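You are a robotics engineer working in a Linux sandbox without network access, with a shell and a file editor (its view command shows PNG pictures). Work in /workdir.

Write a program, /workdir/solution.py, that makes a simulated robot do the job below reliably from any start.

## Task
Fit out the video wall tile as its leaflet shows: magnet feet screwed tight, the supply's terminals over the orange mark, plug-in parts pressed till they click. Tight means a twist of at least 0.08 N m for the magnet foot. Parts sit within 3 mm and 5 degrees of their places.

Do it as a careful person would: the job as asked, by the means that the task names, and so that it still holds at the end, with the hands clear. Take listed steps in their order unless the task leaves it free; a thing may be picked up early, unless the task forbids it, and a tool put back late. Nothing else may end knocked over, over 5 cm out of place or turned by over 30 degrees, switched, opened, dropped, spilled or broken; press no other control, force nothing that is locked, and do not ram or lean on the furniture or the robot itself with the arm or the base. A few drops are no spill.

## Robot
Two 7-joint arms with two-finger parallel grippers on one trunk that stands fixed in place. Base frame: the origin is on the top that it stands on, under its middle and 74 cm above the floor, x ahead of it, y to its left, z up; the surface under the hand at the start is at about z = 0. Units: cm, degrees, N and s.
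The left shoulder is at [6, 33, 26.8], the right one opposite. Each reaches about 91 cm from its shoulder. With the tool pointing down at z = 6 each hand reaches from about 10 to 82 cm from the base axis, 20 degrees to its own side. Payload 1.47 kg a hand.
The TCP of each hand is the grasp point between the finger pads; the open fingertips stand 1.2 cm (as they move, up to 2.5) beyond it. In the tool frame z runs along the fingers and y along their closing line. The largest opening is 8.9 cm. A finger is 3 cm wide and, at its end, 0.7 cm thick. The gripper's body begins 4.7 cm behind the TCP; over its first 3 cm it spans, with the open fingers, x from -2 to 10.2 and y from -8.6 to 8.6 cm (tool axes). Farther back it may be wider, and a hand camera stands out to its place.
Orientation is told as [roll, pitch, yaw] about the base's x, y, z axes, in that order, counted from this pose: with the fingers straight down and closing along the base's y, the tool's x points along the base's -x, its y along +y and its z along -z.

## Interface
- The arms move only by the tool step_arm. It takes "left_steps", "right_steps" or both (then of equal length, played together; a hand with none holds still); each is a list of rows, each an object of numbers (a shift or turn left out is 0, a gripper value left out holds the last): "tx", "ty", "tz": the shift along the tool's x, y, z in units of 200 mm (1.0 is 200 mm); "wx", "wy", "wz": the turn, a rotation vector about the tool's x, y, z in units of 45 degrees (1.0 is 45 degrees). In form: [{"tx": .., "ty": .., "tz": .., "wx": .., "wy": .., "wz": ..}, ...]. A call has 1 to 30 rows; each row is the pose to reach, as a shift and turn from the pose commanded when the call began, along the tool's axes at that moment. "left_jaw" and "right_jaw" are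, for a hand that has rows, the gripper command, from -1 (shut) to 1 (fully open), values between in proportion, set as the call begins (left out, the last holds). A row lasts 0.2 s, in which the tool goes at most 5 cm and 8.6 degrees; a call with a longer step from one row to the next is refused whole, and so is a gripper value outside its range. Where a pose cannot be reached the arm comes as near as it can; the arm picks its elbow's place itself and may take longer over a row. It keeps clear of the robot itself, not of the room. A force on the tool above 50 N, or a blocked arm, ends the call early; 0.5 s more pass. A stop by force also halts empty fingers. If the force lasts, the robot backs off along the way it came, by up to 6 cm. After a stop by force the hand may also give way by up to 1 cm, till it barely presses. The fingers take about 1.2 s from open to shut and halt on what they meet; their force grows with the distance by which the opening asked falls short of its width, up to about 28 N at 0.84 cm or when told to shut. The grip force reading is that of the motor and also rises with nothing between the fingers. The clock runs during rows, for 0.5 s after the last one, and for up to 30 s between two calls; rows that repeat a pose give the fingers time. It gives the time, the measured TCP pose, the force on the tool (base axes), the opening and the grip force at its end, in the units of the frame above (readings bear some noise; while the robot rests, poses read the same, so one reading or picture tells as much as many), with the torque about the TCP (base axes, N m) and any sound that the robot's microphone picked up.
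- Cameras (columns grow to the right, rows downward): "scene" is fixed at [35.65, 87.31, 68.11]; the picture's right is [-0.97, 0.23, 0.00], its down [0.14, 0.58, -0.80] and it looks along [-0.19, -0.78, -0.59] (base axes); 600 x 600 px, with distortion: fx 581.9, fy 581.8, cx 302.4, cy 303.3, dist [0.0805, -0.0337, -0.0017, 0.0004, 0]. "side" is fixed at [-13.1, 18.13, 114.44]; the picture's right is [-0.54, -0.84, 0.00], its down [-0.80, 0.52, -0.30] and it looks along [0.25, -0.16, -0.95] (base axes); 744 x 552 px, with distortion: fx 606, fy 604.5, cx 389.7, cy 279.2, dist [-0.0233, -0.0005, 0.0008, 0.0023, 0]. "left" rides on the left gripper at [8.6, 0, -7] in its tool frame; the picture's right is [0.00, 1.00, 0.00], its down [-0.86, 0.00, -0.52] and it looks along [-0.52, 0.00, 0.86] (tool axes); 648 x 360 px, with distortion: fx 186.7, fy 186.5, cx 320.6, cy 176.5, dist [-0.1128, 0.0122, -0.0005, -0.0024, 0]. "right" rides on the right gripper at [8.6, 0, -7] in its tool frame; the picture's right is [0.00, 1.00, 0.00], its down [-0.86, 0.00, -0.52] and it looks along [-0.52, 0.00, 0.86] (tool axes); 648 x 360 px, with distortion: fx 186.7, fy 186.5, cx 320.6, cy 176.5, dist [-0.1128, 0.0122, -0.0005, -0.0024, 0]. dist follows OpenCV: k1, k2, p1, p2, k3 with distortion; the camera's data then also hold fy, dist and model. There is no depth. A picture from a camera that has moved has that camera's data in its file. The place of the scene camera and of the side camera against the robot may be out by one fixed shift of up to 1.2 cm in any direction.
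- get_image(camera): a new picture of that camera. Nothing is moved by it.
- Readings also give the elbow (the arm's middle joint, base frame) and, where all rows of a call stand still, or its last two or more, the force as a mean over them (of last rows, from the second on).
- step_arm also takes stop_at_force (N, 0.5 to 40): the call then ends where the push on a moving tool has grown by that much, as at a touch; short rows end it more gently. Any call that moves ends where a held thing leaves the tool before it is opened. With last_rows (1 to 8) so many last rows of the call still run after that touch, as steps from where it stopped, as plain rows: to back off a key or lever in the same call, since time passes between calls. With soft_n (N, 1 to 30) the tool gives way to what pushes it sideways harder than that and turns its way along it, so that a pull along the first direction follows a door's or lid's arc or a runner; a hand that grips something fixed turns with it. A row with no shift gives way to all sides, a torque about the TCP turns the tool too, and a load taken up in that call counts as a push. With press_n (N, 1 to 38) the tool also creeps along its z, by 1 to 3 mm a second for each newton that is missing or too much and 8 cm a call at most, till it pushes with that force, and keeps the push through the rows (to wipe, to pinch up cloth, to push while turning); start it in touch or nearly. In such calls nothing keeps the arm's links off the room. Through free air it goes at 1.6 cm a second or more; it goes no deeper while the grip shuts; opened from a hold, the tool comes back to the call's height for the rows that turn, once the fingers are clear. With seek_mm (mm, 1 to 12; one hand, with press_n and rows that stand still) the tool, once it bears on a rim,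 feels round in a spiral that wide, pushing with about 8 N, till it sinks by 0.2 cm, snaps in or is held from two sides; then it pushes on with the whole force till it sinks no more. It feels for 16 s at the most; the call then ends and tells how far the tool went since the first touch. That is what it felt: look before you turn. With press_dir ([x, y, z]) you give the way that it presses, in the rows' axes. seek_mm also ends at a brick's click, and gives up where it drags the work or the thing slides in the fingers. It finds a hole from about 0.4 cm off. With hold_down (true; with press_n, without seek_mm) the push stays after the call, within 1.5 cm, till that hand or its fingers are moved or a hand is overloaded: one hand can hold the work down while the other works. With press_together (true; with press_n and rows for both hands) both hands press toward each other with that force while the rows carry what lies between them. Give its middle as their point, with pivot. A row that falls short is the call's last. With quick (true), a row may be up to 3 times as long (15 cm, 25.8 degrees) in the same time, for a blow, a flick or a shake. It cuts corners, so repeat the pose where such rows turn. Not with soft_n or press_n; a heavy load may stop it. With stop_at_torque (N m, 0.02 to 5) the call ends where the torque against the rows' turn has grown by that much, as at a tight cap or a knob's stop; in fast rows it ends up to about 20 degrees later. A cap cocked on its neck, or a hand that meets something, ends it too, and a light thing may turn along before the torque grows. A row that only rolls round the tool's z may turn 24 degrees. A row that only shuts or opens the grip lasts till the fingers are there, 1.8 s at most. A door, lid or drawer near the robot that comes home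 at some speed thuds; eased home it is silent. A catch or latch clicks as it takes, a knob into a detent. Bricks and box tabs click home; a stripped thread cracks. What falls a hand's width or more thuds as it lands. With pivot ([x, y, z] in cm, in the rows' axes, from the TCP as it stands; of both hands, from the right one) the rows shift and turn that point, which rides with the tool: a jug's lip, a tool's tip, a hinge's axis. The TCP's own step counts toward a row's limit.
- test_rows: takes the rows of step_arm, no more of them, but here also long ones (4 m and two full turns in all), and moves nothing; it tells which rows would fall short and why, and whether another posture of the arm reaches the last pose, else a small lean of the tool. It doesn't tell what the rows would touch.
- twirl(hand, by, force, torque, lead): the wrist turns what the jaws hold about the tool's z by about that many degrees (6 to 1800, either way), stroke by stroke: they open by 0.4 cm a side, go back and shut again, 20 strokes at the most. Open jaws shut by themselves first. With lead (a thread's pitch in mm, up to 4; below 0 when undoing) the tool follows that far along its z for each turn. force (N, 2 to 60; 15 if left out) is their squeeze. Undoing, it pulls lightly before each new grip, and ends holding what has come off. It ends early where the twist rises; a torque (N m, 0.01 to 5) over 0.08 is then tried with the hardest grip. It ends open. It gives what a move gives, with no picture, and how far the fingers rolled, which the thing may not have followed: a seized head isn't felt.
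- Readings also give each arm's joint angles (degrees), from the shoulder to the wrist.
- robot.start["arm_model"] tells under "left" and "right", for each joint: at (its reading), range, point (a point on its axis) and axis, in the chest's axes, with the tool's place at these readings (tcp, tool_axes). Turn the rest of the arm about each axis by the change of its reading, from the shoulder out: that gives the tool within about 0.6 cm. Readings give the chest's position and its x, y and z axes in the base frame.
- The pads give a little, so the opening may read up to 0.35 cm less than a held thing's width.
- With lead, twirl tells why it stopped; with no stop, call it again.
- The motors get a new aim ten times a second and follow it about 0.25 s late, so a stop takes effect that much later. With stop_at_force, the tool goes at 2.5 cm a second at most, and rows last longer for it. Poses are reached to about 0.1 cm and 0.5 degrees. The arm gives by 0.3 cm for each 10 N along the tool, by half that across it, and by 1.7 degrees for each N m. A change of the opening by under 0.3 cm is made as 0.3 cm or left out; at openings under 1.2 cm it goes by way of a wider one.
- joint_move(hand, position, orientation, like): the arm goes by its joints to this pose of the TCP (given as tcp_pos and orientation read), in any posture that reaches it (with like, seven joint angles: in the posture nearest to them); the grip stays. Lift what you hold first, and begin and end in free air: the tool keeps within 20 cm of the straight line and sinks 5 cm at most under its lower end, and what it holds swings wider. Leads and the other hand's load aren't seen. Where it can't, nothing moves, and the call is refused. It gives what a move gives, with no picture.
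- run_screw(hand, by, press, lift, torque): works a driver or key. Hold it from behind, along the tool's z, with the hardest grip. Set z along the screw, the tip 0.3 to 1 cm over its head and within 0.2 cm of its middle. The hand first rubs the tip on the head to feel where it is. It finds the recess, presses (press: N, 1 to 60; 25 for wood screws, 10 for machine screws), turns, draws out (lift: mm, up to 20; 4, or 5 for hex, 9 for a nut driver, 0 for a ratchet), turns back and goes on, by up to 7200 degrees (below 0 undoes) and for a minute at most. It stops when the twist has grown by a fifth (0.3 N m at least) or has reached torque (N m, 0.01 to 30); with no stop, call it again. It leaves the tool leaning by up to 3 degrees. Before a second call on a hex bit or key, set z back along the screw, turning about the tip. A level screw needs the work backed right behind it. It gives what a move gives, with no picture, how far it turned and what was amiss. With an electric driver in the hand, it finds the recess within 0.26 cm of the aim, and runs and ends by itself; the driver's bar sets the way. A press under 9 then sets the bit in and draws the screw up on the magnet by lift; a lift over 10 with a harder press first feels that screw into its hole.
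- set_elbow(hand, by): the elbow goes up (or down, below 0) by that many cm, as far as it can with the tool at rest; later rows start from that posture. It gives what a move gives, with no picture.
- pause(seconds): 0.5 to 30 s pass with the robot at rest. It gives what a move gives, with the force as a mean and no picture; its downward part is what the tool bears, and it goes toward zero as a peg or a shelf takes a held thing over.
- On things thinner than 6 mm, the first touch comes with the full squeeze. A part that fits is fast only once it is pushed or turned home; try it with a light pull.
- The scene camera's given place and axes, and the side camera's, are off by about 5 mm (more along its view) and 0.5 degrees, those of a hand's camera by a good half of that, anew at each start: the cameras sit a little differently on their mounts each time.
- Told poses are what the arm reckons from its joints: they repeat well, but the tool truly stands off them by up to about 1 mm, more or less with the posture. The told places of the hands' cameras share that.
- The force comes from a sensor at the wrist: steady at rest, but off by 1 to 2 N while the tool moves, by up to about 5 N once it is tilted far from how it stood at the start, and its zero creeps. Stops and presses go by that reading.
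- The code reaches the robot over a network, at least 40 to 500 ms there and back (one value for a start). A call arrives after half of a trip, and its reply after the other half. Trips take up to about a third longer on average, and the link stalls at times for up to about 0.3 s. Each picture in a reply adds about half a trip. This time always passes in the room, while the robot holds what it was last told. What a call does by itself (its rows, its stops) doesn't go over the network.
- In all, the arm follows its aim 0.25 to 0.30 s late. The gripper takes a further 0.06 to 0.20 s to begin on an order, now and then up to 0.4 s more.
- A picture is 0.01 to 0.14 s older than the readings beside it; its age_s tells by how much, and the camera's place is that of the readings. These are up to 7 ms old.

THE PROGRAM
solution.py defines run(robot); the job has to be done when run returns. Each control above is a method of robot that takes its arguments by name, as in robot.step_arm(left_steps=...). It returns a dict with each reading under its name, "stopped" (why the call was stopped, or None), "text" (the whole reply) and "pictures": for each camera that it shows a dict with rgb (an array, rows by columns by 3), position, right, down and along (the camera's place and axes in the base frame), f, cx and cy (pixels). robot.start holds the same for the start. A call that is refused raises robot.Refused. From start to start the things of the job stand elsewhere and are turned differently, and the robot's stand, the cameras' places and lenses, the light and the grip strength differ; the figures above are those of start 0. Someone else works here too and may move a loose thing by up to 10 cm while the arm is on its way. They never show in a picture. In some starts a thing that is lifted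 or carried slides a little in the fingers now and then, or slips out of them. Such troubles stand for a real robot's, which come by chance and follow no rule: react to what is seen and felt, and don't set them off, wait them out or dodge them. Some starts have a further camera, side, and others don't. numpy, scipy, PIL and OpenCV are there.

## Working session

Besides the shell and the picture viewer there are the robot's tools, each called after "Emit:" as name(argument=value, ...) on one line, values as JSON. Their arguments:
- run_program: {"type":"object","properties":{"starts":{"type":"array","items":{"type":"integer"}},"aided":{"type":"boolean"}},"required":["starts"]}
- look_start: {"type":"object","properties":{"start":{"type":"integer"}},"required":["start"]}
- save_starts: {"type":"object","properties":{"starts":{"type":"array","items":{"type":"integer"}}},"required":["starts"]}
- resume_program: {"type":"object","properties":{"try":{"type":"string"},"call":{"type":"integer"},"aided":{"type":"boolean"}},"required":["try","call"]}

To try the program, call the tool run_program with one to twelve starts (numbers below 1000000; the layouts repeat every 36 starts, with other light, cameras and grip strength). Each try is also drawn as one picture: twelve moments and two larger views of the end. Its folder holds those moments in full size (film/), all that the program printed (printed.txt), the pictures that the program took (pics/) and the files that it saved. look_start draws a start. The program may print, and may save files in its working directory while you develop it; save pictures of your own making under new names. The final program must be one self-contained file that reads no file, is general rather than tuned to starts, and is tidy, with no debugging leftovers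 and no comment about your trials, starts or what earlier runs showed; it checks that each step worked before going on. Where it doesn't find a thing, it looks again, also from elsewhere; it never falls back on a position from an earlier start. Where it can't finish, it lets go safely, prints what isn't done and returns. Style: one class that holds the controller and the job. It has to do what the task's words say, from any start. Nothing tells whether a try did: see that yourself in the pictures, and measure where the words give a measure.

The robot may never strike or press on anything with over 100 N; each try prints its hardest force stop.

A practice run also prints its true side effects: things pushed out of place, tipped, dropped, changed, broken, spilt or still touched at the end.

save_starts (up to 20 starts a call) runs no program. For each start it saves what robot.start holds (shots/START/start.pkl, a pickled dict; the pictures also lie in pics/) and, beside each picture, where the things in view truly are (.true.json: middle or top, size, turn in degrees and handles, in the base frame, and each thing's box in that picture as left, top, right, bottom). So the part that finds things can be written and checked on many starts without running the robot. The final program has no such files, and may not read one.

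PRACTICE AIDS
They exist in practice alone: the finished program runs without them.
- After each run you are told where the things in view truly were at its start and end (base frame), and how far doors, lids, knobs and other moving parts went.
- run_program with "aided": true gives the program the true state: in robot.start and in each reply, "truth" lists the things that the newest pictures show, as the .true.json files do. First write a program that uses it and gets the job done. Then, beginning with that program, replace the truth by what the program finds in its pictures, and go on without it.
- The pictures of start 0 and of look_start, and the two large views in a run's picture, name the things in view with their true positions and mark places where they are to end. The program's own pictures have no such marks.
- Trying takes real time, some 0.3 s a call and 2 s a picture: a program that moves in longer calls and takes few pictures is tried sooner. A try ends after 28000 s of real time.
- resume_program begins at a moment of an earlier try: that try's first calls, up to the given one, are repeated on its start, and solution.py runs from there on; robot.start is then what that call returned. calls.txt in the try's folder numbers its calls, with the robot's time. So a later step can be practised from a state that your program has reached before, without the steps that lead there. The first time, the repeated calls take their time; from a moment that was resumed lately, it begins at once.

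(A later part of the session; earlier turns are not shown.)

```bash
cd /workdir && ls && wc -l src/*.py && cat build.py && cat dev.py | head -150
```

```text
base.py
build.py
caps.py
core.py
crop.py
dev.py
dl.sh
e1.py
e2.py
e3.py
e4.py
e5.py
ed.py
exp_common.py
fake.py
job.py
job2.py
job3.py
job4.py
job5.py
kin.py
lay.py
lg.sh
ll.sh
mon.sh
mon.txt
mont.py
ov.py
p1.py
p2.py
p3.py
pics
plotlay.py
rect.py
reh.txt
runs
sb.sh
shots
show.py
solution.py
src
src_bak1
src_bak2
src_bak3
src_bak4
src_bak5
src_bak6
st.py
start0
t1.py
t10.py
t11.py
t12.py
t13.py
t14.py
t15.py
t16.py
t17.py
t18.py
t19.py
t2.py
t20.py
t21.py
t22.py
t3.py
t30.py
t31.py
t32.py
t33.py
t34.py
t4.py
t40.py
t41.py
t42.py
t43.py
t44.py
t45.py
t46.py
t47.py
t48.py
t49.py
t5.py
t50.py
t51.py
t52.py
t53.py
t54.py
t55.py
t56.py
t57.py
t58.py
t59.py
t6.py
t7.py
t8.py
t9.py
tab.py
tilefit.py
tr.py
v
vt.py
world.py
   137 src/a_head.py
   314 src/b_vision.py
   190 src/c_things.py
    27 src/e_class.py
   355 src/f_motion.py
    94 src/g_look.py
   195 src/h_find.py
   162 src/i_plan.py
   147 src/j_hand.py
   213 src/k_fit.py
   147 src/l_job.py
  1981 total
import sys,glob
src=''.join(open(f).read() for f in sorted(glob.glob('/workdir/src/*.py')))
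open('/workdir/core.py','w').write(src)
if len(sys.argv)>1: src+='\n'+open('/workdir/dev.py').read()+'\n'+open(sys.argv[1]).read()
open('/workdir/solution.py','w').write(src)
compile(src,'solution.py','exec')
import pickle,io,time as _time
REG=[o for k in PARTS+HOLDERS for o in [k,k.body,*k.rests,*k.fallen,*[r.body for r in k.rests+k.fallen],*k.seats,*k.grasps]]
IDS={id(o):i+1 for i,o in enumerate(REG)}
np.set_printoptions(precision=2,suppress=True,linewidth=170)
class Dev(TileFitter):
    def __init__(s,robot):
        s.pics=[]; s.np=0; super().__init__(robot)
    def snap(s,cam,tag=''):
        r=s.robot.get_image(camera=cam); p=r['pictures'][cam]
        s.dump_pics(); s.np+=1; s.pics.append(dict(p,tag=tag,cam=cam,truth=r.get('truth'),rd={k:v for k,v in s.state.items() if k not in('pictures','truth')}))
        return p
    tag=''
    def log(s,*w):
        with open('log.txt','a') as f: print(f"[{s.state['time']:.0f}]",*w,file=f)
    def note(s,*w):
        s.log(*[np.round(x,2) if isinstance(x,(float,np.floating,tuple)) else x for x in w])
    def take_picture(s,h):
        import sys
        f=sys._getframe(2); tag=f.f_code.co_name
        if tag in('look_at',): tag=f.f_back.f_code.co_name
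        s.call('pause',seconds=.5); p=s.snap(h,tag)
        s.pics[-1].update(mount=s.cameras[h].mount,gain=s.cameras[h].gain,tile=s.tile,leaflet=s.leaflet,held={a:(b.kind.name,b.in_hand) for a,b in s.held.items() if b},fitted=[(t.kind.name,t.place) for t in s.fitted],holders=[(t.kind.name,t.place) for t in s.holders])
        s.log('pic',s.np-1,tag,h[0])
        for a,b in s.held.items():
            T=[t for t in s.pics[-1]['truth'] or [] if b and t['name']==b.kind.name]
            if T:
                E=s.tool(a)@b.in_hand; c=carry(E,b.body.middle); t=min(T,key=lambda t:np.linalg.norm(t['centre']-c))
                s.note('TRUE',a,(t['centre']-c)@s.tool(a)[:3,:3],'tilt',t['tilt'],np.degrees(np.arccos(min(1,E[2,2]))))
        return p['rgb']
    verbose=False
    def call(s,name,**a):
        try: r=super().call(name,**a)
        except Setback:
            s.log('  LOST in',name,[s.tool(h)[:3,3] for h in HANDS],s.state['stopped'],s.state.get('heard')); raise
        extra={k:v for k,v in r.items() if not k.startswith(('left_','right_','chest','stop')) and 'joints allow' not in k and 'head pan' not in k and k not in('time','text','pictures','truth')}
        if r['stopped'] and 'as was asked' not in r['stopped'] and name!='twirl' or s.verbose or set(extra)-{'fingers rolled','strokes'} and extra.get('heard')!='snap':
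            h=a.get('hand') or ('left' if 'left_steps' in a else 'right')
            s.log('  >',name,h[0],*[f'{k}={v}' for k,v in a.items() if not k.endswith('steps') and k not in('hand','like','position','orientation')],'tcp',s.tool(h)[:3,3],'F',s.force(h),'mean',r.get(h+'_mean force'),'M',np.array(r[h+'_moment']),'w',s.width(h),'|',(r['stopped'] or '').split('; the commanded')[0].replace('the force on the tool ',''),extra or '')
        return r
    states=[]
    def keep(s,tag):
        f=io.BytesIO(); P=pickle.Pickler(f); P.persistent_id=lambda o:IDS.get(id(o))
        for t in s.loose+s.fitted+s.holders+[b for b in s.held.values() if b]: t.view=None
        P.dump({k:getattr(s,k) for k in('slipped_at','searches','tile','leaflet','holders','loose','fitted','held','upset','phantoms','misses','failed','setbacks')}|{'cameras':{h:Record(**{**vars(c),'frames':[c.frames[0][:1,:1]]*8 if c.frames else [],'table':[]}) for h,c in s.cameras.items()}})
        s.states.append((s.state['time'],tag,f.getvalue()))
    def restore(s,run):
        L=pickle.load(open(f'/workdir/runs/{run}/states.pkl','rb')); t,tag,b=min(L,key=lambda e:abs(e[0]-s.state['time']))
        U=pickle.Unpickler(io.BytesIO(b)); U.persistent_load=lambda i:REG[i-1]; C=s.cameras; vars(s).update(U.load()); [setattr(s.cameras[h],'optics',C[h].optics) for h in HANDS]; s.log('restored',t,tag)
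    def advance(s,made):
        s.keep('advance'); s.log('--',made.name); return super().advance(made)
    def install(s,h):
        s.keep('install'); return super().install(h)
    def dump(s):
        pickle.dump(s.states,open('states.pkl','wb')); s.dump_pics()
    def dump_pics(s):
        with open('pics.pkl','ab') as f:
            for p in s.pics: pickle.dump(dict(p,rgb=cv2.imencode('.png',p['rgb'])[1]),f)
        s.pics=[]
    def goto(s,h,T,margin=0):
        q,ok=s.postures(h,T)
        c=s.clearance(h,q,s.obstacles())[0]
        if not ok[0] or c<margin: raise RuntimeError(('skip',h,T[:3,3],ok,c,q))
        r=s.travel(h,q[0],T)
        if not r: raise RuntimeError(('travel failed',h,T[:3,3]))
        return r
def down(x,y,z,yaw=0,pitch=0): return pose((x,y,z),rot('z',yaw)@rot('y',pitch)@DOWN)
```

```bash
cd /workdir && cat src/a_head.py src/b_vision.py src/c_things.py src/e_class.py
```

```text
"""Fits out the video wall tile in the order of its leaflet.

Units are cm, degrees and N. Poses are 4 x 4 matrices in the robot's base frame.
"""
import itertools
from types import SimpleNamespace as Record

import cv2
import numpy as np
from scipy import ndimage
from scipy.sparse import csgraph
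from scipy.spatial.transform import Rotation

HANDS = ("right", "left")
OTHER = {"left": "right", "right": "left"}
OPEN = 8.88
DOWN = np.diag([-1.0, 1.0, -1.0])
# How much wider than a part the jaws open, as far as there is room.
PLAY = (1.5, 0.9, 0.36)

# Capsules of the right arm at zero joint angles, from its shoulder: link, two ends, radius.
LINKS = (
    (0, (0, 0, -26.5), (0, 0, -12), 6.1), (1, (0, 0, -8), (0, 0, 0), 4.8), (1, (0, 3, 0), (0, 5, 0), 4.8),
    (2, (0, 9, 0), (0, 9, 9), 4.6), (2, (0, 5, 11), (0, 0, 11), 4.6), (2, (0, 0, 15), (0, 0, 19), 4.6),
    (3, (2, 0, 23), (5.2, 0, 29.3), 4.5), (4, (5.2, -5, 29.3), (5.2, -9, 29.3), 4.5),
    (4, (2.5, -9, 33), (-2.5, -8, 39), 4.2), (4, (-2.5, -3, 39), (-2.5, 0, 40), 4.2),
    (5, (-2.5, 0, 44), (-2.5, 0, 49), 4.1), (5, (-2.5, -3, 53), (-2.5, -6.5, 59), 2.8),
    (5, (-2.5, -5, 63.5), (-2.5, 1.5, 63.5), 4.0), (6, (-6, 1, 63.5), (-10.1, 0, 63), 4.0),
    (6, (-10.1, 0, 66.5), (-10.1, 0, 70.5), 4.0))
# The robot itself keeps this far from the arms' feet and shoulders.
BERTH = 1.4
# Spheres of the gripper's body and camera in the tool frame.
HAND_BODY = np.array(
    [(0, y, -7.2, 2.7) for y in (-2.8, 0, 2.8)] + [(0, y, z, 3.7) for y in (-1.8, 1.8) for z in (-11, -14)]
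    + [(-4, 0, -10.8, 2.5), (9.2, 0, -8.2, 2.1), (6.6, 0, -10.8, 1.2), (0, 4.6, -17, 1.6), (0, -4.6, -17, 1.6)])
# Spheres of the trunk, and of the plugs at the feet of the arms.
TRUNK = np.array([(0, 0, 2, 5.2), (0, 0, 6, 4.6), (5.2, 1.2, 9.5, 3), (5.2, -1.2, 9.5, 3), (-6, 0, 9, 4.2)]
                 + [(-0.19 * z + 2, 0, z, 2.8) for z in range(12, 92, 4)] + [(-2, y, 2, 3.6) for y in (-34, 32)])


def rot(axis, degrees):
    """Rotation matrix about 'x', 'y', 'z' or a vector."""
    vector = np.eye(3)["xyz".index(axis)] if isinstance(axis, str) else unit(axis)
    return Rotation.from_rotvec(vector * np.radians(degrees)).as_matrix()


def unit(vector):
    vector = np.asarray(vector, float)
    return vector / np.maximum(np.linalg.norm(vector, axis=-1, keepdims=True), 1e-12)


def pose(place=(0, 0, 0), turn=None):
    matrix = np.eye(4)
    matrix[:3, 3] = place
    if turn is not None:
        matrix[:3, :3] = turn
    return matrix


def flat(x, y, z, yaw):
    return pose((x, y, z), rot("z", yaw))


def axes(x, z):
    """Rotation matrix with the given x and z axes."""
    return np.column_stack([unit(x), np.cross(unit(z), unit(x)), unit(z)])


def inv(matrix):
    return pose(-matrix[:3, 3] @ matrix[:3, :3], matrix[:3, :3].T)


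def carry(matrix, points):
    return np.asarray(points, float) @ matrix[:3, :3].T + matrix[:3, 3]


def twist(step):
    """Pose from a shift and a rotation vector in radians."""
    return pose(step[:3], Rotation.from_rotvec(step[3:]).as_matrix())


def gap(first, second):
    """Distance and angle between two poses."""
    cosine = (np.trace(first[:3, :3].T @ second[:3, :3]) - 1) / 2
    return np.linalg.norm(first[:3, 3] - second[:3, 3]), np.degrees(np.arccos(np.clip(cosine, -1, 1)))


def heading(vector):
    return np.degrees(np.arctan2(vector[1], vector[0]))


def orientation(tool):
    """Roll, pitch and yaw of a tool pose as the robot counts them."""
    turn = tool[:3, :3] @ DOWN
    yaw = heading(turn[:, 0])
    rest = rot("z", -yaw) @ turn
    return [float(angle) for angle in (heading(rest[1, 1:] * (1, -1)), heading(rest[::2, 0] * (1, -1)), yaw)]


def tip_depth(width):
    """How far the fingertips stand beyond the TCP at an opening."""
    return 2.54 - 0.0235 * (width - 1.5) ** 2


def finger_spheres(width):
    tip, inner = tip_depth(width), width / 2
    one = [(x, inner + 0.35, tip - 0.3, 0.36) for x in np.linspace(-1.2, 1.2, 6)]
    one += [(x, inner + 0.62, tip - z, 0.68) for x in (-0.95, 0, 0.95) for z in (1.35, 2.3, 3.3)]
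    one += [(x, inner + 0.8, tip - 4.7, 0.95) for x in (-0.6, 0.6)]
    one += [(0, inner + 2.4, tip - 5.8, 1.2), (0, min(inner + 4.2, 7.6), tip - 7.4, 1.2)]
    return np.vstack([one, np.array(one) * (1, -1, 1, 1)])


def block(frame, low, high):
    """An obstacle: the box between two corners of a frame."""
    low, high = np.array(low, float), np.array(high, float)
    return inv(frame @ pose((low + high) / 2)), np.abs(high - low) / 2


def box_distances(points, blocks):
    """Signed distance of each point to the nearest block."""
    flat_points = points.reshape(-1, 3)
    nearest = np.full(len(flat_points), 99.0)
    for to_box, half in blocks:
        beyond = np.abs(carry(to_box, flat_points)) - half
        inside = np.minimum(np.maximum(np.maximum(beyond[:, 0], beyond[:, 1]), beyond[:, 2]), 0)
        np.maximum(beyond, 0, out=beyond)
        np.minimum(nearest, np.sqrt(np.einsum("ij,ij->i", beyond, beyond)) + inside, out=nearest)
    return nearest.reshape(points.shape[:-1])


def sphere_gaps(centres, radii, others, other_radii):
    """Smallest gap between two sets of spheres, for each of n postures."""
    square = ((centres ** 2).sum(-1)[..., None] + (others ** 2).sum(-1)[..., None, :]
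              - 2 * centres @ np.swapaxes(others, -1, -2))
    return (np.sqrt(np.maximum(square, 0)) - radii[:, None] - other_radii).min(axis=(-1, -2))



# ---------------------------------------------------------------------- shapes and how they look

def tone(rgb):
    """Two hue values that shade hardly changes, and brightness."""
    red, green, blue = np.moveaxis(np.asarray(rgb, np.float32), -1, 0)
    total = red + green + blue + 30
    return np.stack([3 * (red - green) / total, 1.5 * (red + green - 2 * blue) / total, np.sqrt(total / 400)], -1)


def is_table(tones):
    return (tones[..., 0] < -0.18) & (tones[..., 0] > -0.6) & (tones[..., 1] > -0.4) & (tones[..., 1] < 0.05)


PALETTE = dict(table=(100, 150, 148), white=(190, 192, 186), silver=(152, 157, 152), grey=(105, 105, 108),
               steel=(80, 104, 104), dark=(68, 69, 69), black=(35, 36, 36), red=(186, 70, 64), orange=(210, 125, 62),
               yellow=(205, 168, 57), gold=(148, 128, 62), blue=(60, 100, 165), green=(45, 77, 56))
TONES = {name: tone(rgb) for name, rgb in PALETTE.items()}
LEVEL = 1.2


def prisms(colour, outline, low, high, taper, at):
    """Convex solids: an outline drawn up from low to high at each of some places."""
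    return [(colour, np.c_[outline + place, np.full(len(outline), low)],
             np.c_[outline * taper + place, np.full(len(outline), high)]) for place in np.reshape(at, (-1, 2))]


def slab(colour, half_x, half_y, low, high, at=(0, 0)):
    return prisms(colour, np.array([(1, 1), (-1, 1), (-1, -1), (1, -1)]) * (half_x, half_y), low, high, 1, at)


def drum(colour, radius, low, high, at=(0, 0), taper=1.0):
    angles = np.linspace(0, 2 * np.pi, 24 if radius > 0.5 else 12, endpoint=False)
    return prisms(colour, np.c_[np.cos(angles), np.sin(angles)] * radius * 1.005, low, high, taper, at)


def mirrored(x, y):
    return sorted({(x, y), (-x, y), (x, -y), (-x, -y)})


def both(x, y):
    return (x, y), (x, -y)


def shape(*groups, spacing=0.3):
    """Faces and edge samples of a thing made of convex solids. Solids without a colour only hide others."""
    solids = [solid for group in groups for solid in group]
    normals, offsets, starts, samples = [], [], [], []
    for index, (colour, lower, upper) in enumerate(solids):
        first, count = len(normals), len(lower)
        sides = unit(np.cross(np.roll(lower, -1, 0) - lower, upper - lower))
        normals += [*sides, (0, 0, -1), (0, 0, 1)]
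        offsets += [*(sides * lower).sum(1), -lower[0, 2], upper[0, 2]]
        starts.append(first)
        for side in range(count if colour else 0):
            for start, end, face in ((lower[side], lower[(side + 1) % count], count),
                                     (upper[side], upper[(side + 1) % count], count + 1),
                                     (lower[side], upper[side], (side - 1) % count)):
                pieces = int(np.ceil(np.linalg.norm(end - start) / spacing - 0.2))
                samples += [(*(start + (end - start) * (piece + 0.5) / pieces), *(end - start) / pieces,
                             index, first + side, first + face) for piece in range(pieces)]
    samples, corners = np.reshape(samples, (-1, 9)), np.vstack([np.vstack(solid[1:]) for solid in solids])
    boxes = [(lower.min(0), upper.max(0)) for _, lower, upper in solids if upper[0, 2] > lower[0, 2] + 0.05]
    low, high = max(boxes, key=lambda box: np.prod(box[1] - box[0]))
    core = low + (high - low) * np.array(list(itertools.product((0.25, 0.75), repeat=3)))
    return Record(normals=np.float32(normals), offsets=np.float32(offsets), starts=starts, corners=corners,
                  points=samples[:, :3], tangents=samples[:, 3:6], owners=samples[:, 6].astype(int),
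                  faces=samples[:, 7:].astype(int), middle=(corners.min(0) + corners.max(0)) / 2,
                  radius=np.linalg.norm(np.ptp(corners, axis=0)) / 2, boxes=boxes, core=core,
                  tones=np.array([TONES.get(solid[0], (np.nan,) * 3) for solid in solids] + [(np.nan,) * 3]))


def around(body, point, radius):
    """A body of whose outlines only those near a point count."""
    near = np.linalg.norm(body.points - point, axis=1) < radius
    return Record(**{**vars(body), **{name: getattr(body, name)[near] for name in ("points", "tangents", "owners", "faces")}})


def cast(body, eye, points):
    """The first solid on each ray from the eye through a point (or -1), and how far along it is met (point = 1)."""
    room = body.offsets - body.normals @ np.float32(eye)
    slope = np.float32(points - eye) @ body.normals.T
    slope[slope == 0] = 1e-9
    meets = room / slope
    enters = np.maximum.reduceat(np.where(slope < 0, meets, -np.inf), body.starts, axis=1)
    leaves = np.minimum.reduceat(np.where(slope > 0, meets, np.inf), body.starts, axis=1)
    enters[(enters > leaves) | (leaves < 0)] = np.inf
    depth = enters.min(axis=1)
    return np.where(np.isfinite(depth), enters.argmin(axis=1), -1), depth


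def gripper_shape(width):
    """What hides things from the hand's own camera, in the tool frame."""
    tip, inner = tip_depth(width), width / 2
    return shape(slab(None, 1.55, 0.4, tip - 4, tip - 0.05, both(0, inner + 0.38)),
                 slab(None, 1.5, 0.4, tip - 4.4, tip - 0.7, both(0, inner + 1.05)),
                 slab(None, 1.8, 3.3, -7, tip - 3.7, both(0, inner + 3.4)), slab(None, 2.7, 5.6, -14, -4.4))


def top_view(body, rest, scale, margin):
    """A body from above, in a square picture: its tones, where it lies, and where it or a margin round it lies."""
    reach = int((np.linalg.norm(carry(rest, body.corners)[:, :2], axis=1).max() + margin) * scale) + 1
    fine = (np.arange(3 * (2 * reach + 1)) - 3 * reach - 1) / (3 * scale)
    points = np.stack([*np.meshgrid(fine, fine), np.zeros((len(fine),) * 2)], -1)
    hit = np.array([cast(body, carry(inv(rest), (0, 0, 300)), carry(inv(rest), row))[0] for row in points])
    counts = (ndimage.distance_transform_edt(hit < 0) <= 3 * scale * margin) & ((hit < 0) | (body.tones[hit, 2] > 0))
    layers = np.dstack([np.nan_to_num(body.tones[hit]), body.tones[hit, 2] > 0, counts])
    return cv2.resize(np.float32(layers), (2 * reach + 1,) * 2, interpolation=cv2.INTER_AREA)


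# ---------------------------------------------------------------------- pictures

def project(view, points):
    """Pixels of base-frame points."""
    local = (points - view.camera[:3, 3]) @ view.camera[:3, :3]
    x, y = np.moveaxis(local[..., :2] / np.maximum(local[..., 2:], 0.01), -1, 0).clip(-4, 4)
    k1, k2, p1, p2, k3 = view.lens
    square = x * x + y * y
    gain = 1 + square * (k1 + square * (k2 + square * k3))
    return np.stack([x * gain + 2 * p1 * x * y + p2 * (square + 2 * x * x),
                     y * gain + p1 * (square + 2 * y * y) + 2 * p2 * x * y], -1) * view.focal + view.centre


def sample(image, pixels):
    pixels = np.float32(pixels)
    return cv2.remap(image, pixels[..., 0], pixels[..., 1], cv2.INTER_LINEAR, borderMode=cv2.BORDER_REPLICATE)


def visible(view, points):
    """Which points lie in the picture with no part of the robot or the leaflet before them."""
    pixels = project(view, points)
    shown = ((pixels > 5) & (pixels < view.size - 6)).all(-1)
    eye = view.camera[:3, 3]
    for body, place in view.screens:
        shown[shown] = cast(body, carry(inv(place), eye), carry(inv(place), points[shown]))[1] > 0.98
    sight, to_balls = np.float32(points[shown] - eye), np.float32(view.balls[:, :3] - eye)
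    along = unit(sight).astype(np.float32) @ to_balls.T
    shown[shown] = ~(((to_balls ** 2).sum(1) - along ** 2 < view.balls[:, 3] ** 2) & (along > 0)
                     & (along < np.linalg.norm(sight, axis=1)[:, None])).any(1)
    return shown


def find_edges(view, body, place, reach):
    """Looks for the body's outlines in a picture, up to reach pixels to either side of where they should be."""
    eye = carry(inv(place), view.camera[:3, 3])
    normals = body.normals[body.faces]
    facing = (normals * (body.points - eye)[:, None]).sum(-1) < 0
    kept = np.flatnonzero(facing[:, 0] != facing[:, 1])
    kept = kept[visible(view, carry(place, body.points[kept]))]
    points, tangents = body.points[kept], body.tangents[kept]
    outward = unit(np.cross(tangents, points - eye)) * np.linalg.norm(points - eye, axis=1)[:, None] / view.focal[0]
    outward *= np.sign((outward * normals[kept].sum(1)).sum(1))[:, None]
    inner, outer = cast(body, eye, points - outward)[0], cast(body, eye, points + outward)[0]
    clear = (inner == body.owners[kept]) & (body.tones[inner] != body.tones[outer]).any(1)
    clear &= (outer < 0) | np.isfinite(body.tones[outer, 0])
    if clear.sum() < 4:
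        return None
    points, tangents, outward, inner, outer = (values[clear] for values in (points, tangents, outward, inner, outer))
    pixels = project(view, carry(place, points))
    along = (project(view, carry(place, points + 0.1 * tangents)) - pixels) * 10
    across = unit(along[:, ::-1] * (1, -1))
    across *= np.sign((across * (project(view, carry(place, points + outward)) - pixels)).sum(1))[:, None]
    steps = np.arange(-reach - 1.25, reach + 1.3, 0.5)
    profile = np.mean([sample(view.tones, (pixels + shift * along)[:, None] + across[:, None] * steps[:, None])
                       for shift in (-0.33, 0, 0.33)], axis=0)
    behind = sample(view.tones, (pixels + across * (reach + 1.5))[:, None])[:, 0]
    contrast = body.tones[inner] - np.where(outer[:, None] < 0, behind, body.tones[outer])
    slope = ((profile[:, :-3] - profile[:, 3:]) * unit(contrast)[:, None]).sum(-1)
    steps = steps[:-3] + 0.75
    best = (slope * (1 - 0.3 * (steps / reach) ** 2))[:, 1:-1].argmax(1) + 1
    before, peak, after = (slope[np.arange(len(best)), best + shift] for shift in (-1, 0, 1))
< truncated lines 310-434 >
...grid.reshape(-1, 3)
    hit, depth = cast(body, carry(inv(place), eye), carry(inv(place), points))
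    shown = visible(view, eye + (points - eye) * np.minimum(depth, 1)[:, None])
    away, nearest = ndimage.distance_transform_edt((hit < 0).reshape(grid.shape[:2]), steps[1] - steps[0],
                                                   return_indices=True)
    wanted = body.tones[hit.reshape(away.shape)[tuple(nearest)].ravel()]
    shown &= wanted[:, 2] > 0
    inside, around = shown & (hit >= 0), shown & (away.ravel() > 0.15) & (away.ravel() < 0.8)
    if inside.sum() < 0.35 * (hit >= 0).sum() or around.sum() < 10:
        return 0.0
    seen, ground = sample(view.tones, project(view, grid)).reshape(-1, 3), backdrop(eye, known, points)[0]
    ground += np.median((seen - ground)[around], axis=0)
    seen, wanted = seen - ground, wanted - ground
    contrast = (wanted ** 2).sum(1)
    agreement = np.maximum(2 * (seen * wanted).sum(1) / ((seen ** 2).sum(1) + contrast + 1e-3), 0)
    weight = contrast / (contrast + 0.03) + 1e-6
    return float(np.average(agreement[inside], weights=weight[inside])
                 * (1 - np.average(agreement[around] ** 2, weights=weight[around])))


# ---------------------------------------------------------------------- the things of the job

def resting(body, turn=np.eye(3), period=360):
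    """A way to rest on level ground, and how that looks from above. The look repeats after period degrees."""
    corners = body.corners @ turn.T
    low, high = corners.min(0), corners.max(0)
    place = pose((*-(turn @ body.core.mean(0))[:2], -low[2]), turn)
    length = np.linalg.norm((high - low)[:2])
    scale = int(np.clip(round(18 / length), 2, 4))
    return Record(body=body, pose=place, period=period, scale=scale, height=0.8 * (high - low)[2], kind=None,
                  picture=top_view(body, place, scale, 0.6), yaws=np.arange(0, period or 1, 10 if length > 9 else 15 if length > 4 else 30))


def grasps(use, width, tips, along=(0, 0, -1), closing=(0, 1, 0), cost=0.0):
    """Tool poses in a part's frame, with the camera to either side.

    The fingertips stand at one of the points tips, and the fingers point along a direction. use says what the
    grasp is good for: to fit the part, to give it to the other hand, or only to move it.
    """
    turn = axes(np.cross(closing, along), along)
    return [Record(use=use, width=width, cost=cost + 0.5 * ((rank + 1) // 2) ** 2,
                   pose=pose(tip, turn @ rot("z", flip)) @ pose((0, 0, -tip_depth(width))))
            for rank, tip in enumerate(np.reshape(tips, (-1, 3))) for flip in (0, 180)]


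def awkward(grasp):
    """Other forms of a grasp for tight places: with an end of the fingertips, and leaning about that end."""
    to_tips = pose((0, 0, tip_depth(grasp.width)))
    return [Record(use="move", width=grasp.width, cost=grasp.cost + extra,
                   pose=grasp.pose @ to_tips @ pose((-overlap * side, 0, 0)) @ pose(turn=rot("y", side * lean))
                   @ pose((1.5 * side, 0, 0)) @ inv(to_tips))
            for overlap, extra, leans in ((0.45, 0.5, (0, 12, 23, 34, 45)), (0.2, 4, (0, 12)))
            for side in (-1, 1) for lean in leans]


def prods(turn, rear, crest):
    """Poses of the shut hand, turned a given way, to move a part along x: behind its rear, and on its crest."""
    balls = finger_spheres(0)
    centres = balls[:, :3] @ turn.T
    under = centres[:, 2] - balls[:, 3]
    under, lowest = under - under.min(), under.min()
    front = (centres[:, 0] + balls[:, 3])[under < crest[2] - 0.3].max()
    tip = np.r_[centres[under < 0.2, :2].mean(0), lowest]
    places = [("push", abs(side), (rear - 0.4 - front, side - tip[1], 0.3 - lowest)) for side in (0, -0.7, 0.7)]
    places += [("drag", 3 + abs(side), crest - tip + (0, side, 0)) for side in (0, -0.4, 0.4)]
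    return [Record(use=use, width=0, cost=cost, pose=pose(place, turn)) for use, cost, place in places]


def kind(name, rests, seats=(), holds=(), rim=0.8, joint="plugged", fallen=()):
    """A kind of thing. The first rest is the one in which it is fitted; fallen ones are looked for after a fall.

    Seats are in the tile's frame and lie rim below the top of their sockets.
    """
    body, period = rests[0].body, rests[0].period
    low, high = body.corners.min(0), body.corners.max(0)
    half = (high - low) / 2
    radius = max(half[2], 0.9)
    spread = [np.linspace(-1, 1, int(np.ceil(side / radius))) * max(side - 0.7 * radius, 0) for side in half[:2]]
    made = Record(name=name, rests=rests, fallen=list(fallen), body=body, rim=rim, joint=joint,
                  seats=[flat(*seat) for seat in seats],
                  grasps=list(holds) + [other for grasp in holds if grasp.use == "move" for other in awkward(grasp)],
                  turns=np.array([flat(0, 0, 0, yaw) for yaw in range(0, 360, period or 15)]),
                  balls=np.array([(x, y, half[2], 1.2 * radius) for x, y in itertools.product(*spread)]))
    for rest in rests + made.fallen:
        rest.kind = made
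    return made


# Where a hand waits before it comes down, empty and with a part, and before it closes in on a part in the other hand.
HOVER, LOW_HOVER = pose((0, 0, -6)), pose((0, 0, -3.5))
STAND_OFF = (pose((-4, 0, -6)), pose((0.5, 0, -2.5)))
# How the shut hand may be turned to push or drag a part.
PRODS = [lean @ rot("z", yaw) @ DOWN for yaw in range(0, 360, 90)
         for lean in [np.eye(3)] + [rot(axis, angle) for axis in "xy" for angle in (-45, -22, 22, 45)]]
# Spots round the tile, in its frame, from which the whole table is seen.
SPOTS = ((3, -7), (3, 7), (21, 36), (-2, 36), (-25, 36), (-25, 12), (-25, -12), (-25, -36), (-2, -36), (21, -36))
MOUNT = pose((8.6, 0, -7), axes((0, 1, 0), (-0.5175, 0, 0.8557)))
OPEN_PADS = shape(slab("black", 1.45, 0.375, -2.95, 1.06, both(0, 4.845)),
                  slab(None, 1.55, 0.4, -3.2, 0.5, both(0, 5.5)), slab(None, 1.7, 3.2, -7, -2.5, both(0, 7.7)))

# The tile's frame lies on the table under its middle; x runs from the power sockets to the pins' sockets.
TILE = shape(
    slab("grey", 12.2, 12.2, 0, 2.4),
    slab("grey", 1, 1, 2.4, 3.4, mirrored(10.1, 10.1)), drum("black", 0.21, 3.4, 3.41, mirrored(10.1, 10.1)),
    slab("yellow", 0.92, 0.92, 2.4, 3.4, both(10.6, 5.2)), drum("black", 0.32, 3.4, 3.41, both(10.6, 5.2)),
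    slab("grey", 1, 1, 2.4, 3.4, both(7, 4.4)), slab("black", 0.51, 0.51, 3.4, 3.41, both(6.97, 4.39)),
    slab("white", 2.12, 5.24, 2.98, 2.99, (1.4, 0)), slab("black", 1.61, 0.2, 2.99, 3, both(1.4, 4)),
    slab("grey", 1.8, 0.9, 2.4, 3.4, both(0, 10.15)), slab("black", 1.25, 0.51, 3.4, 3.41, both(0, 10.15)),
    slab("grey", 2.45, 0.2, 2.4, 3.6, both(1.4, 5.8)), slab("grey", 2.6, 0.15, 2.4, 3.4, both(-5.2, 7.25)),
    slab("grey", 0.15, 1.85, 2.4, 3.4, both(-2.8, 5.35) + both(-7.6, 5.35)),
    slab("orange", 1.93, 0.63, 2.4, 2.43, (-5.2, -6.1)), slab("blue", 1.52, 1.52, 2.4, 3.4, (-10.2, 4.6)),
    slab("white", 1.52, 1.52, 3.39, 3.4, (-10.2, -4.6)), drum("dark", 0.91, 3.4, 3.41, (-10.2, -4.6)),
    slab(None, 0.2, 12.5, 0, 3, mirrored(12.3, 0)), slab(None, 12.5, 0.2, 0, 3, mirrored(0, 12.3)),
    slab(None, 13.75, 13.75, 0, 1), spacing=0.4)
TILE_REST = resting(TILE)
FIXTURE = shape(slab("silver", 13.75, 13.75, 0, 1), slab("grey", 0.2, 12.55, 0, 3, mirrored(12.35, 0)),
                slab("grey", 12.55, 0.2, 0, 3, mirrored(0, 12.35)), slab("silver", 0.55, 2, 0, 2.2, mirrored(13.2, 10.5)),
                slab("silver", 2, 0.55, 0, 2.2, mirrored(10.5, 13.2)), spacing=9)
# The leaflet leans away from the tile; its frame lies in the middle of its lower edge, with z up along its face.
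LEAFLET = shape(slab("white", 0.15, 21, 0, 30.5, (0.15, 0)), spacing=1.0)
LEAFLET_STAND = shape(slab("silver", 9.6, 21, 0, 0.2, (9.7, 0)), spacing=9)
LEAFLET_LEAN = pose((0, 0, 0.1), rot("y", 30))
HOLDERS = (
    kind("magnet holder", [resting(shape(
        slab("white", 4.87, 8.08, 0, 1.3), drum("dark", 0.3, 1.3, 1.31, mirrored(2.7, 5.57) + mirrored(2.7, 0))), period=180)]),
    kind("lock holder", [resting(shape(
        slab("white", 5.85, 6.85, 0, 1.3), slab("grey", 1.25, 0.5, 1.3, 1.31, both(-2.58, 3.28)),
        slab("grey", 0.5, 0.5, 1.3, 1.31, both(3.56, 4.4))))]))

# A part's frame lies under its middle as it is fitted, with x along its length.
SIDE, OVER = rot("x", 90), rot("x", 180)
X, Y, Z = np.eye(3)
FOOT = shape(drum("grey", 0.2, 0, 0.7), drum("silver", 0.98, 0.7, 0.71), drum("steel", 0.98, 0.71, 2.28),
             drum("silver", 0.98, 2.28, 2.29), drum("dark", 0.68, 2.29, 2.3))
LYING_FOOT = shape(drum("dark", 0.2, 0, 0.7), drum("dark", 0.98, 0.7, 0.71), drum("silver", 0.98, 0.71, 2.29),
                   drum("black", 0.68, 2.29, 2.3))
BOARD = shape(slab("green", 5.4, 2.3, 0.6, 0.8), slab("dark", 3.3, 1.74, 0.8, 1.3),
              slab("black", 2.44, 0.17, 1.3, 1.31, both(0, 1.19)), slab("silver", 0.7, 1.74, 0.8, 1.7, mirrored(4.55, 0)),
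              slab("gold", 0.15, 1.5, 0, 0.6, mirrored(4, 0)))
CARD = shape(slab("blue", 3.4, 1.8, 0.52, 0.7), slab("silver", 1.55, 1.5, 0.7, 1.53),
             slab("dark", 0.53, 0.66, 0.7, 0.8, mirrored(2.48, 0)), slab("gold", 2.3, 0.12, 0, 0.52, both(0, 1.19)))
COVER = shape(slab("yellow", 6.45, 2.9, 0, 3))
SUPPLY = shape(slab("steel", 7.02, 2.22, 0, 2.39), slab("white", 7.02, 2.22, 2.39, 2.4),
               slab("orange", 0.66, 1.98, 2.4, 2.9, (6.14, 0)))
INLET, OUTLET = (shape(drum(colour, 0.85, 0, 0.8), drum(colour, 1.3, 0.8, 2.78), drum("dark", 0.9, 2.78, 2.79),
                       drum(colour, 0.5, 2.79, 2.8)) for colour in ("blue", "white"))
LOCK = shape(slab("red", 2.65, 0.8, 0.8, 2.08), slab("silver", 1.22, 0.48, 0, 0.8))
PIN = shape(drum("gold", 0.27, 0, 0.8), drum("gold", 0.62, 0.8, 2.1), drum("gold", 0.62, 2.1, 2.9, taper=0.42))
HANDLE = shape(slab("orange", 5.05, 0.7, 2.85, 4.17), slab("orange", 0.62, 0.68, 0.8, 2.85, mirrored(4.43, 0)),
               slab("silver", 0.48, 0.48, 0, 0.8, mirrored(4.4, 0)))


def along_length(height, *offsets):
    return [(x, 0, height) for x in dict.fromkeys([0] + [side * offset for offset in offsets for side in (1, -1)])]


def from_above(width, height, slide=0.0, *ends):
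    """The grasps of an upright part: in its middle or a little to either side, and to move it, at its ends too."""
    return grasps("fit", width, along_length(height, slide)) + grasps("move", width, along_length(height, *ends))


def from_below(width, height, x=0.0, closing=Y):
    """The grasps of a part that lies upside down; they leave its top to the other hand."""
    return grasps("give", width, along_length(height, x)[-2:], Z, closing)


def plug(name, body, y):
    return kind(name, [resting(body, period=0)], [(-10.2, y, 2.6, 0)],
                from_above(2.6, 1.2) + from_below(1.7, 0.65) + grasps("give", 1.7, (0, -0.8, -0.98), -Y, X)
                + grasps("move", 2.6, (0, -0.9, 1.8), -Y, X), fallen=[resting(body, SIDE), resting(body, OVER, 0)])


# The parts in the leaflet's order.
PARTS = (
    kind("magnet foot", [resting(FOOT, period=0), resting(LYING_FOOT, SIDE)],
         [(*place, 2.7, 0) for place in mirrored(10.1, 10.1)],
         from_above(1.96, 1.1) + grasps("fit", 1.96, (0, 0, 1.45), cost=1.5) + from_below(0.4, 0.58) + grasps("give", 1.96, (0, -0.7, -0.35), -Y, X)
         + grasps("move", 1.96, (0, -0.7, 1.5), -Y, X) + grasps("move", 2.3, (0, -0.7, 1.15), -Y, Z)
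         + grasps("move", 1.96, (0, 0, 1.9), Z), 0.7, "screwed",
         [resting(FOOT, OVER, 0), resting(FOOT, rot("x", 42))]),
    kind("hub board", [resting(BOARD, period=180)], [(1.4, 0, 2.47, 90)],
         from_above(4.6, 0.25, 1.5, 3.8) + grasps("move", 3.48, along_length(0.95, 4.55)[1:]) + from_below(4.6, 1.3, 3.6), 0.52, fallen=[resting(BOARD, OVER, 180)]),
    kind("receiving card", [resting(CARD, period=180)], [(1.4, 0, 3.25, 90)],
         from_above(3.0, 0.82) + grasps("move", 6.8, (0, 0, 0.2), -Z, X) + from_below(6.8, 1.2, closing=X)
         + grasps("move", 3.6, (0, 0, 1.2), Z), 0.53, fallen=[resting(CARD, OVER, 180)]),
    kind("hub cover", [resting(COVER, period=180)], [(1.4, 0, 2.4, 90)],
         from_above(5.8, 1.3, 1.5, 3.8) + from_below(5.8, 1.7, 3.8)
         + grasps("give", 3.0, [(x, 0, 1.5) for x in (-5.2, 5.2)], -Y, Z), 1.2, "laid",
         [resting(COVER, OVER, 180), resting(COVER, SIDE, 180)]),
    kind("power supply", [resting(SUPPLY)], [(-5.2, 0, 2.4, -90)],
         from_above(4.4, 1.2, 1.2, 3, 4.6) + from_below(4.4, 1.7, 3.5)
         + [grasp for side in (-Y, Y) for grasp in grasps("give", 2.4, [(x, 0, 1.2) for x in (-3.5, 3.5)], side, Z)],
         1.0, "laid", [resting(SUPPLY, turn) for turn in (OVER, SIDE, SIDE.T)]),
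    plug("power inlet", INLET, 4.6),
    plug("power outlet", OUTLET, -4.6),
    kind("side lock", [resting(LOCK, period=180), resting(LOCK, SIDE)], [(0, side * 10.15, 2.6, 0) for side in (-1, 1)],
         from_above(1.6, 1.0) + from_below(5.3, 1.7, closing=X)
         + grasps("give", 5.3, [(0, -0.55, 0.5), (0, -0.55, 1.4)], -Y, X) + grasps("move", 5.3, (0, -0.55, 1.4), -Y, X)
         + grasps("move", 2.08, (0, -0.55, 1.04), -Y, Z) + grasps("move", 1.6, (0, 0, 1.7), Z),
         fallen=[resting(LOCK, OVER, 180)]),
    kind("locating pin", [resting(PIN, period=0), resting(PIN, SIDE)], [(10.6, side * 5.2, 2.6, 0) for side in (-1, 1)],
         from_above(1.24, 1.0) + grasps("give", 0.54, (0, -0.42, -1), -Y, X)
         + grasps("move", 1.24, (0, -0.42, 1.45), -Y, X) + grasps("move", 2.9, (0, -0.42, 1.45), -Y, Z)),
    kind("carrying handle", [resting(HANDLE, period=180), resting(HANDLE, SIDE)], [(6.97, 0, 2.6, 90)],
         from_above(1.4, 2.7) + from_below(1.36, 2.4, 4.43)
         + grasps("give", 1.24, [(x, -0.48, 1.1) for x in (-4.43, 4.43)], -Y, X)
         + grasps("move", 1.32, [(x, -0.48, 3.51) for x in (0, -2, 2)], -Y, Z)
         + grasps("move", 1.24, [(x, -0.48, 1.1) for x in (-4.43, 4.43)], -Y, X), fallen=[resting(HANDLE, OVER, 180)]))


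class Setback(Exception):
    """A step did not work."""


class TileFitter:
    """Finds the tile and its parts with the hand cameras and fits them one after the other."""

    def __init__(self, robot):
        self.robot = robot
        self.state = robot.start
        self.random = np.random.default_rng(0)
        self.arms = {hand: self.read_arm(hand) for hand in HANDS}
        self.homes = {hand: self.home_postures(hand) for hand in HANDS}
        self.cameras = {hand: self.read_camera(hand) for hand in HANDS}
        self.held = dict.fromkeys(HANDS)
        self.failed = {hand: [] for hand in HANDS}
        self.tile = self.leaflet = None
        self.holders, self.loose, self.fitted, self.album = [], [], [], []
        self.upset, self.phantoms, self.misses = [], [], []
        self.slipped_at, self.setbacks, self.searches = None, 0, 0
        self.sounds, self.unloaded = "", np.zeros(3)

    def log(self, *words):
        print(f"[{self.state['time']:.0f} s]", *words)
```

```bash
cd /workdir && sed -n 168,300p src/b_vision.py
```

```text
    contrast = body.tones[inner] - np.where(outer[:, None] < 0, behind, body.tones[outer])
    slope = ((profile[:, :-3] - profile[:, 3:]) * unit(contrast)[:, None]).sum(-1)
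    steps = steps[:-3] + 0.75
    best = (slope * (1 - 0.3 * (steps / reach) ** 2))[:, 1:-1].argmax(1) + 1
    before, peak, after = (slope[np.arange(len(best)), best + shift] for shift in (-1, 0, 1))
    offset = steps[best] + np.clip(0.25 * (before - after) / np.minimum(before - 2 * peak + after, -1e-6), -0.5, 0.5)
    return Record(view=view, points=points, across=across, goal=(pixels * across).sum(1) + offset, offset=offset,
                  length=np.minimum(np.linalg.norm(along, axis=1), 5), owners=inner,
                  trust=np.clip((peak - 0.02) / 0.08, 0, 1) * (np.maximum(before, after) < 1.1 * peak))


def align(body, place, views, freedom, turned=np.eye(3), reaches=(4, 3, 2, 1.5)):
    """Moves a body till its outlines lie on the pictures' edges.

    freedom says how far it may shift along and turn about the axes `turned`. Returns the pose and the
    share of the outline that was found.
    """
    frame = pose(carry(place, body.middle), turned)
    scale = np.r_[freedom[:3], np.radians(freedom[3:])]
    amount, support = np.zeros(6), 0.0

    def moved(by):
        return frame @ twist(by * scale) @ inv(frame) @ place

    def misses(by):
        now = moved(by)
        return np.concatenate([(project(edge.view, carry(now, edge.points)) * edge.across).sum(1) - edge.goal
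                               for edge in edges])

    for reach in reaches:
        edges = [edge for edge in (find_edges(view, body, moved(amount), reach) for view in views) if edge]
        if not edges:
            return place, 0.0
        trust, length = (np.concatenate([getattr(edge, name) for edge in edges]) for name in ("trust", "length"))
        miss = misses(amount)
        jacobian = np.column_stack([(misses(amount + nudge) - miss) / 0.01 for nudge in 0.01 * np.eye(6)])
        for spread in (0.6 * reach, 0.4 * reach, 0.3 * reach, 0.3 * reach):
            weighted = jacobian.T * trust * length / (1 + (miss / spread) ** 2)
            change = -np.linalg.solve(weighted @ jacobian + np.eye(6), weighted @ miss + amount)
            amount, miss = amount + change, miss + jacobian @ change
        support = float(np.average(trust * (np.abs(miss) < 1), weights=length))
    return moved(amount), support


def backdrop(eye, known, points):
    """The tones that the table and the known things would show through some points, and how high they lie."""
    tones, depth = np.tile(TONES["table"], (len(points), 1)), np.full(len(points), np.inf)
    rays = unit(points - eye)
    for thing in known:
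        near = np.flatnonzero(np.linalg.norm(np.cross(rays, middle(thing) - eye), axis=1) < thing.body.radius)
        hit, met = cast(thing.body, carry(inv(thing.place), eye), carry(inv(thing.place), points[near]))
        front = (met < depth[near]) & (thing.body.tones[hit, 2] > 0)
        tones[near[front]], depth[near[front]] = thing.body.tones[hit[front]], met[front]
    return tones, np.where(np.isfinite(depth), eye[2] + (points[:, 2] - eye[2]) * np.minimum(depth, 9), 0)


def scan(view, known, centre, size, within=None):
    """A level square of a picture: how it differs from what the table and the known things alone would show."""
    eye, corner = view.camera[:3, 3], np.array(centre[:2]) - size / 2
    steps = (np.arange(5 * size) + 0.5) / 5
    points = np.stack([*np.meshgrid(corner[0] + steps, corner[1] + steps), np.full((5 * size,) * 2, LEVEL)], -1)
    coarse = points[2::5, 2::5].reshape(-1, 3)
    distance = np.linalg.norm(coarse - eye, axis=1)
    shown = (((eye[2] - LEVEL) / distance) ** 3 > 0.25) & visible(view, coarse) & (within is None or within(coarse))
    shown = cv2.resize(np.float32(shown).reshape(size, size), (5 * size,) * 2) > 0.7
    expected, surface = backdrop(eye, known, points.reshape(-1, 3))
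    expected = cv2.GaussianBlur(expected.reshape(points.shape), (0, 0), 0.8)
    return Record(view=view, corner=corner, size=size, expected=expected, surface=surface.reshape(shown.shape),
                  points=points, change=(sample(view.tones, project(view, points)) - expected) * shown[..., None])


def since(old, patch, added):
    """A scan in which only that counts which has turned up since an older picture from the same place.

    Over things known to have been added, it stays as it is.
    """
    pixels, square = project(old, patch.points), np.ones((3, 3), np.uint8)
    now, before = sample(patch.view.tones, project(patch.view, patch.points)), sample(old.tones, pixels)
    fresh = now - np.clip(now, sample(cv2.erode(old.tones, square), pixels), sample(cv2.dilate(old.tones, square), pixels))
    strange, was_strange = (cv2.GaussianBlur(np.linalg.norm(difference * (1, 1, 0.5), axis=-1), (0, 0), 1.2)
                            for difference in (patch.change, before - patch.expected))
    covered = backdrop(patch.view.camera[:3, 3], added, patch.points.reshape(-1, 3))[1].reshape(strange.shape) > 0
    inside, outside = (ndimage.binary_erosion(area, square, 3)[..., None] for area in (covered, ~covered))
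    return Record(**{**vars(patch), "expected": np.where(inside, patch.expected, before),
                     "change": patch.change * inside + fresh * outside * (strange > 0.6 * was_strange)[..., None]})


def search(patch, rest, least):
    """Places in a scan that look like a thing at rest, each with a score and with how much of the scan it explains."""
    eye, pad = patch.view.camera[:3, 3], len(rest.picture) // 2
    change, expected = (cv2.copyMakeBorder(
        cv2.resize(layer, (patch.size * rest.scale,) * 2, interpolation=cv2.INTER_AREA), *[pad] * 4, border)
        for layer, border in ((patch.change, cv2.BORDER_CONSTANT), (patch.expected, cv2.BORDER_REPLICATE)))
    mixed, energy = np.dstack([change, -(change * expected).sum(-1)]), (change ** 2).sum(-1)
    zoom = (eye[2] - LEVEL) / (eye[2] - rest.height - min(patch.surface[(5 * patch.size // 2,) * 2], 2.4))
    turned = np.array([cv2.warpAffine(rest.picture, cv2.getRotationMatrix2D((pad, pad), -yaw, zoom),
                                      rest.picture.shape[:2]) for yaw in rest.yaws])
    contrast = (turned[..., :3] ** 2).sum() / len(turned) + cv2.matchTemplate(
        np.dstack([expected, (expected ** 2).sum(-1)]),
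        (turned[..., :4] * turned[..., 3:4]).mean(0) * np.float32([-2, -2, -2, 1]), cv2.TM_CCORR)
    overlaps = [cv2.matchTemplate(mixed, layers[..., :4].copy(), cv2.TM_CCORR) for layers in turned]
    scores = [2 * overlap / (cv2.matchTemplate(energy + 0.004, layers[..., 4].copy(), cv2.TM_CCORR) + contrast)
              for overlap, layers in zip(overlaps, turned)]
    best, finds = np.max(scores, axis=0), []
    for row, column in np.argwhere((best == ndimage.maximum_filter(best, pad)) & (best > least)):
        turn = np.argmax([score[row, column] for score in scores])
        ground = patch.surface[row * 5 // rest.scale, column * 5 // rest.scale]
        point = np.r_[patch.corner + (np.array([column, row]) + 0.5) / rest.scale, LEVEL]
        point += (eye - point) * (ground + rest.height - LEVEL) / (eye[2] - LEVEL)
        finds.append(Record(kind=rest.kind, rest=rest, body=rest.body, view=patch.view, score=best[row, column],
                            gain=(2 * overlaps[turn] - contrast)[row, column] / rest.scale ** 2,
                            place=flat(*point[:2], ground, rest.yaws[turn]) @ rest.pose))
    return sorted(finds, key=lambda find: -find.score)


def middle(thing):
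    return carry(thing.place, thing.body.middle)


def blocks_of(things):
    return [block(thing.place, *box) for thing in things for box in thing.body.boxes]


def likeness(view, body, place, known):
    """How well a picture shows the body at a place, and not round it: 1 at best, 0 if it is hidden."""
    eye, centre = view.camera[:3, 3], carry(place, body.middle)
    facing = axes(np.cross(view.camera[:3, 1], centre - eye), centre - eye)
    steps = np.linspace(-1, 1, int(np.clip(14 * body.radius, 36, 64))) * (body.radius + 0.7)
    grid = centre + np.stack(np.meshgrid(steps, steps), -1) @ facing[:, :2].T
    points = grid.reshape(-1, 3)
    hit, depth = cast(body, carry(inv(place), eye), carry(inv(place), points))
    shown = visible(view, eye + (points - eye) * np.minimum(depth, 1)[:, None])
    away, nearest = ndimage.distance_transform_edt((hit < 0).reshape(grid.shape[:2]), steps[1] - steps[0],
```

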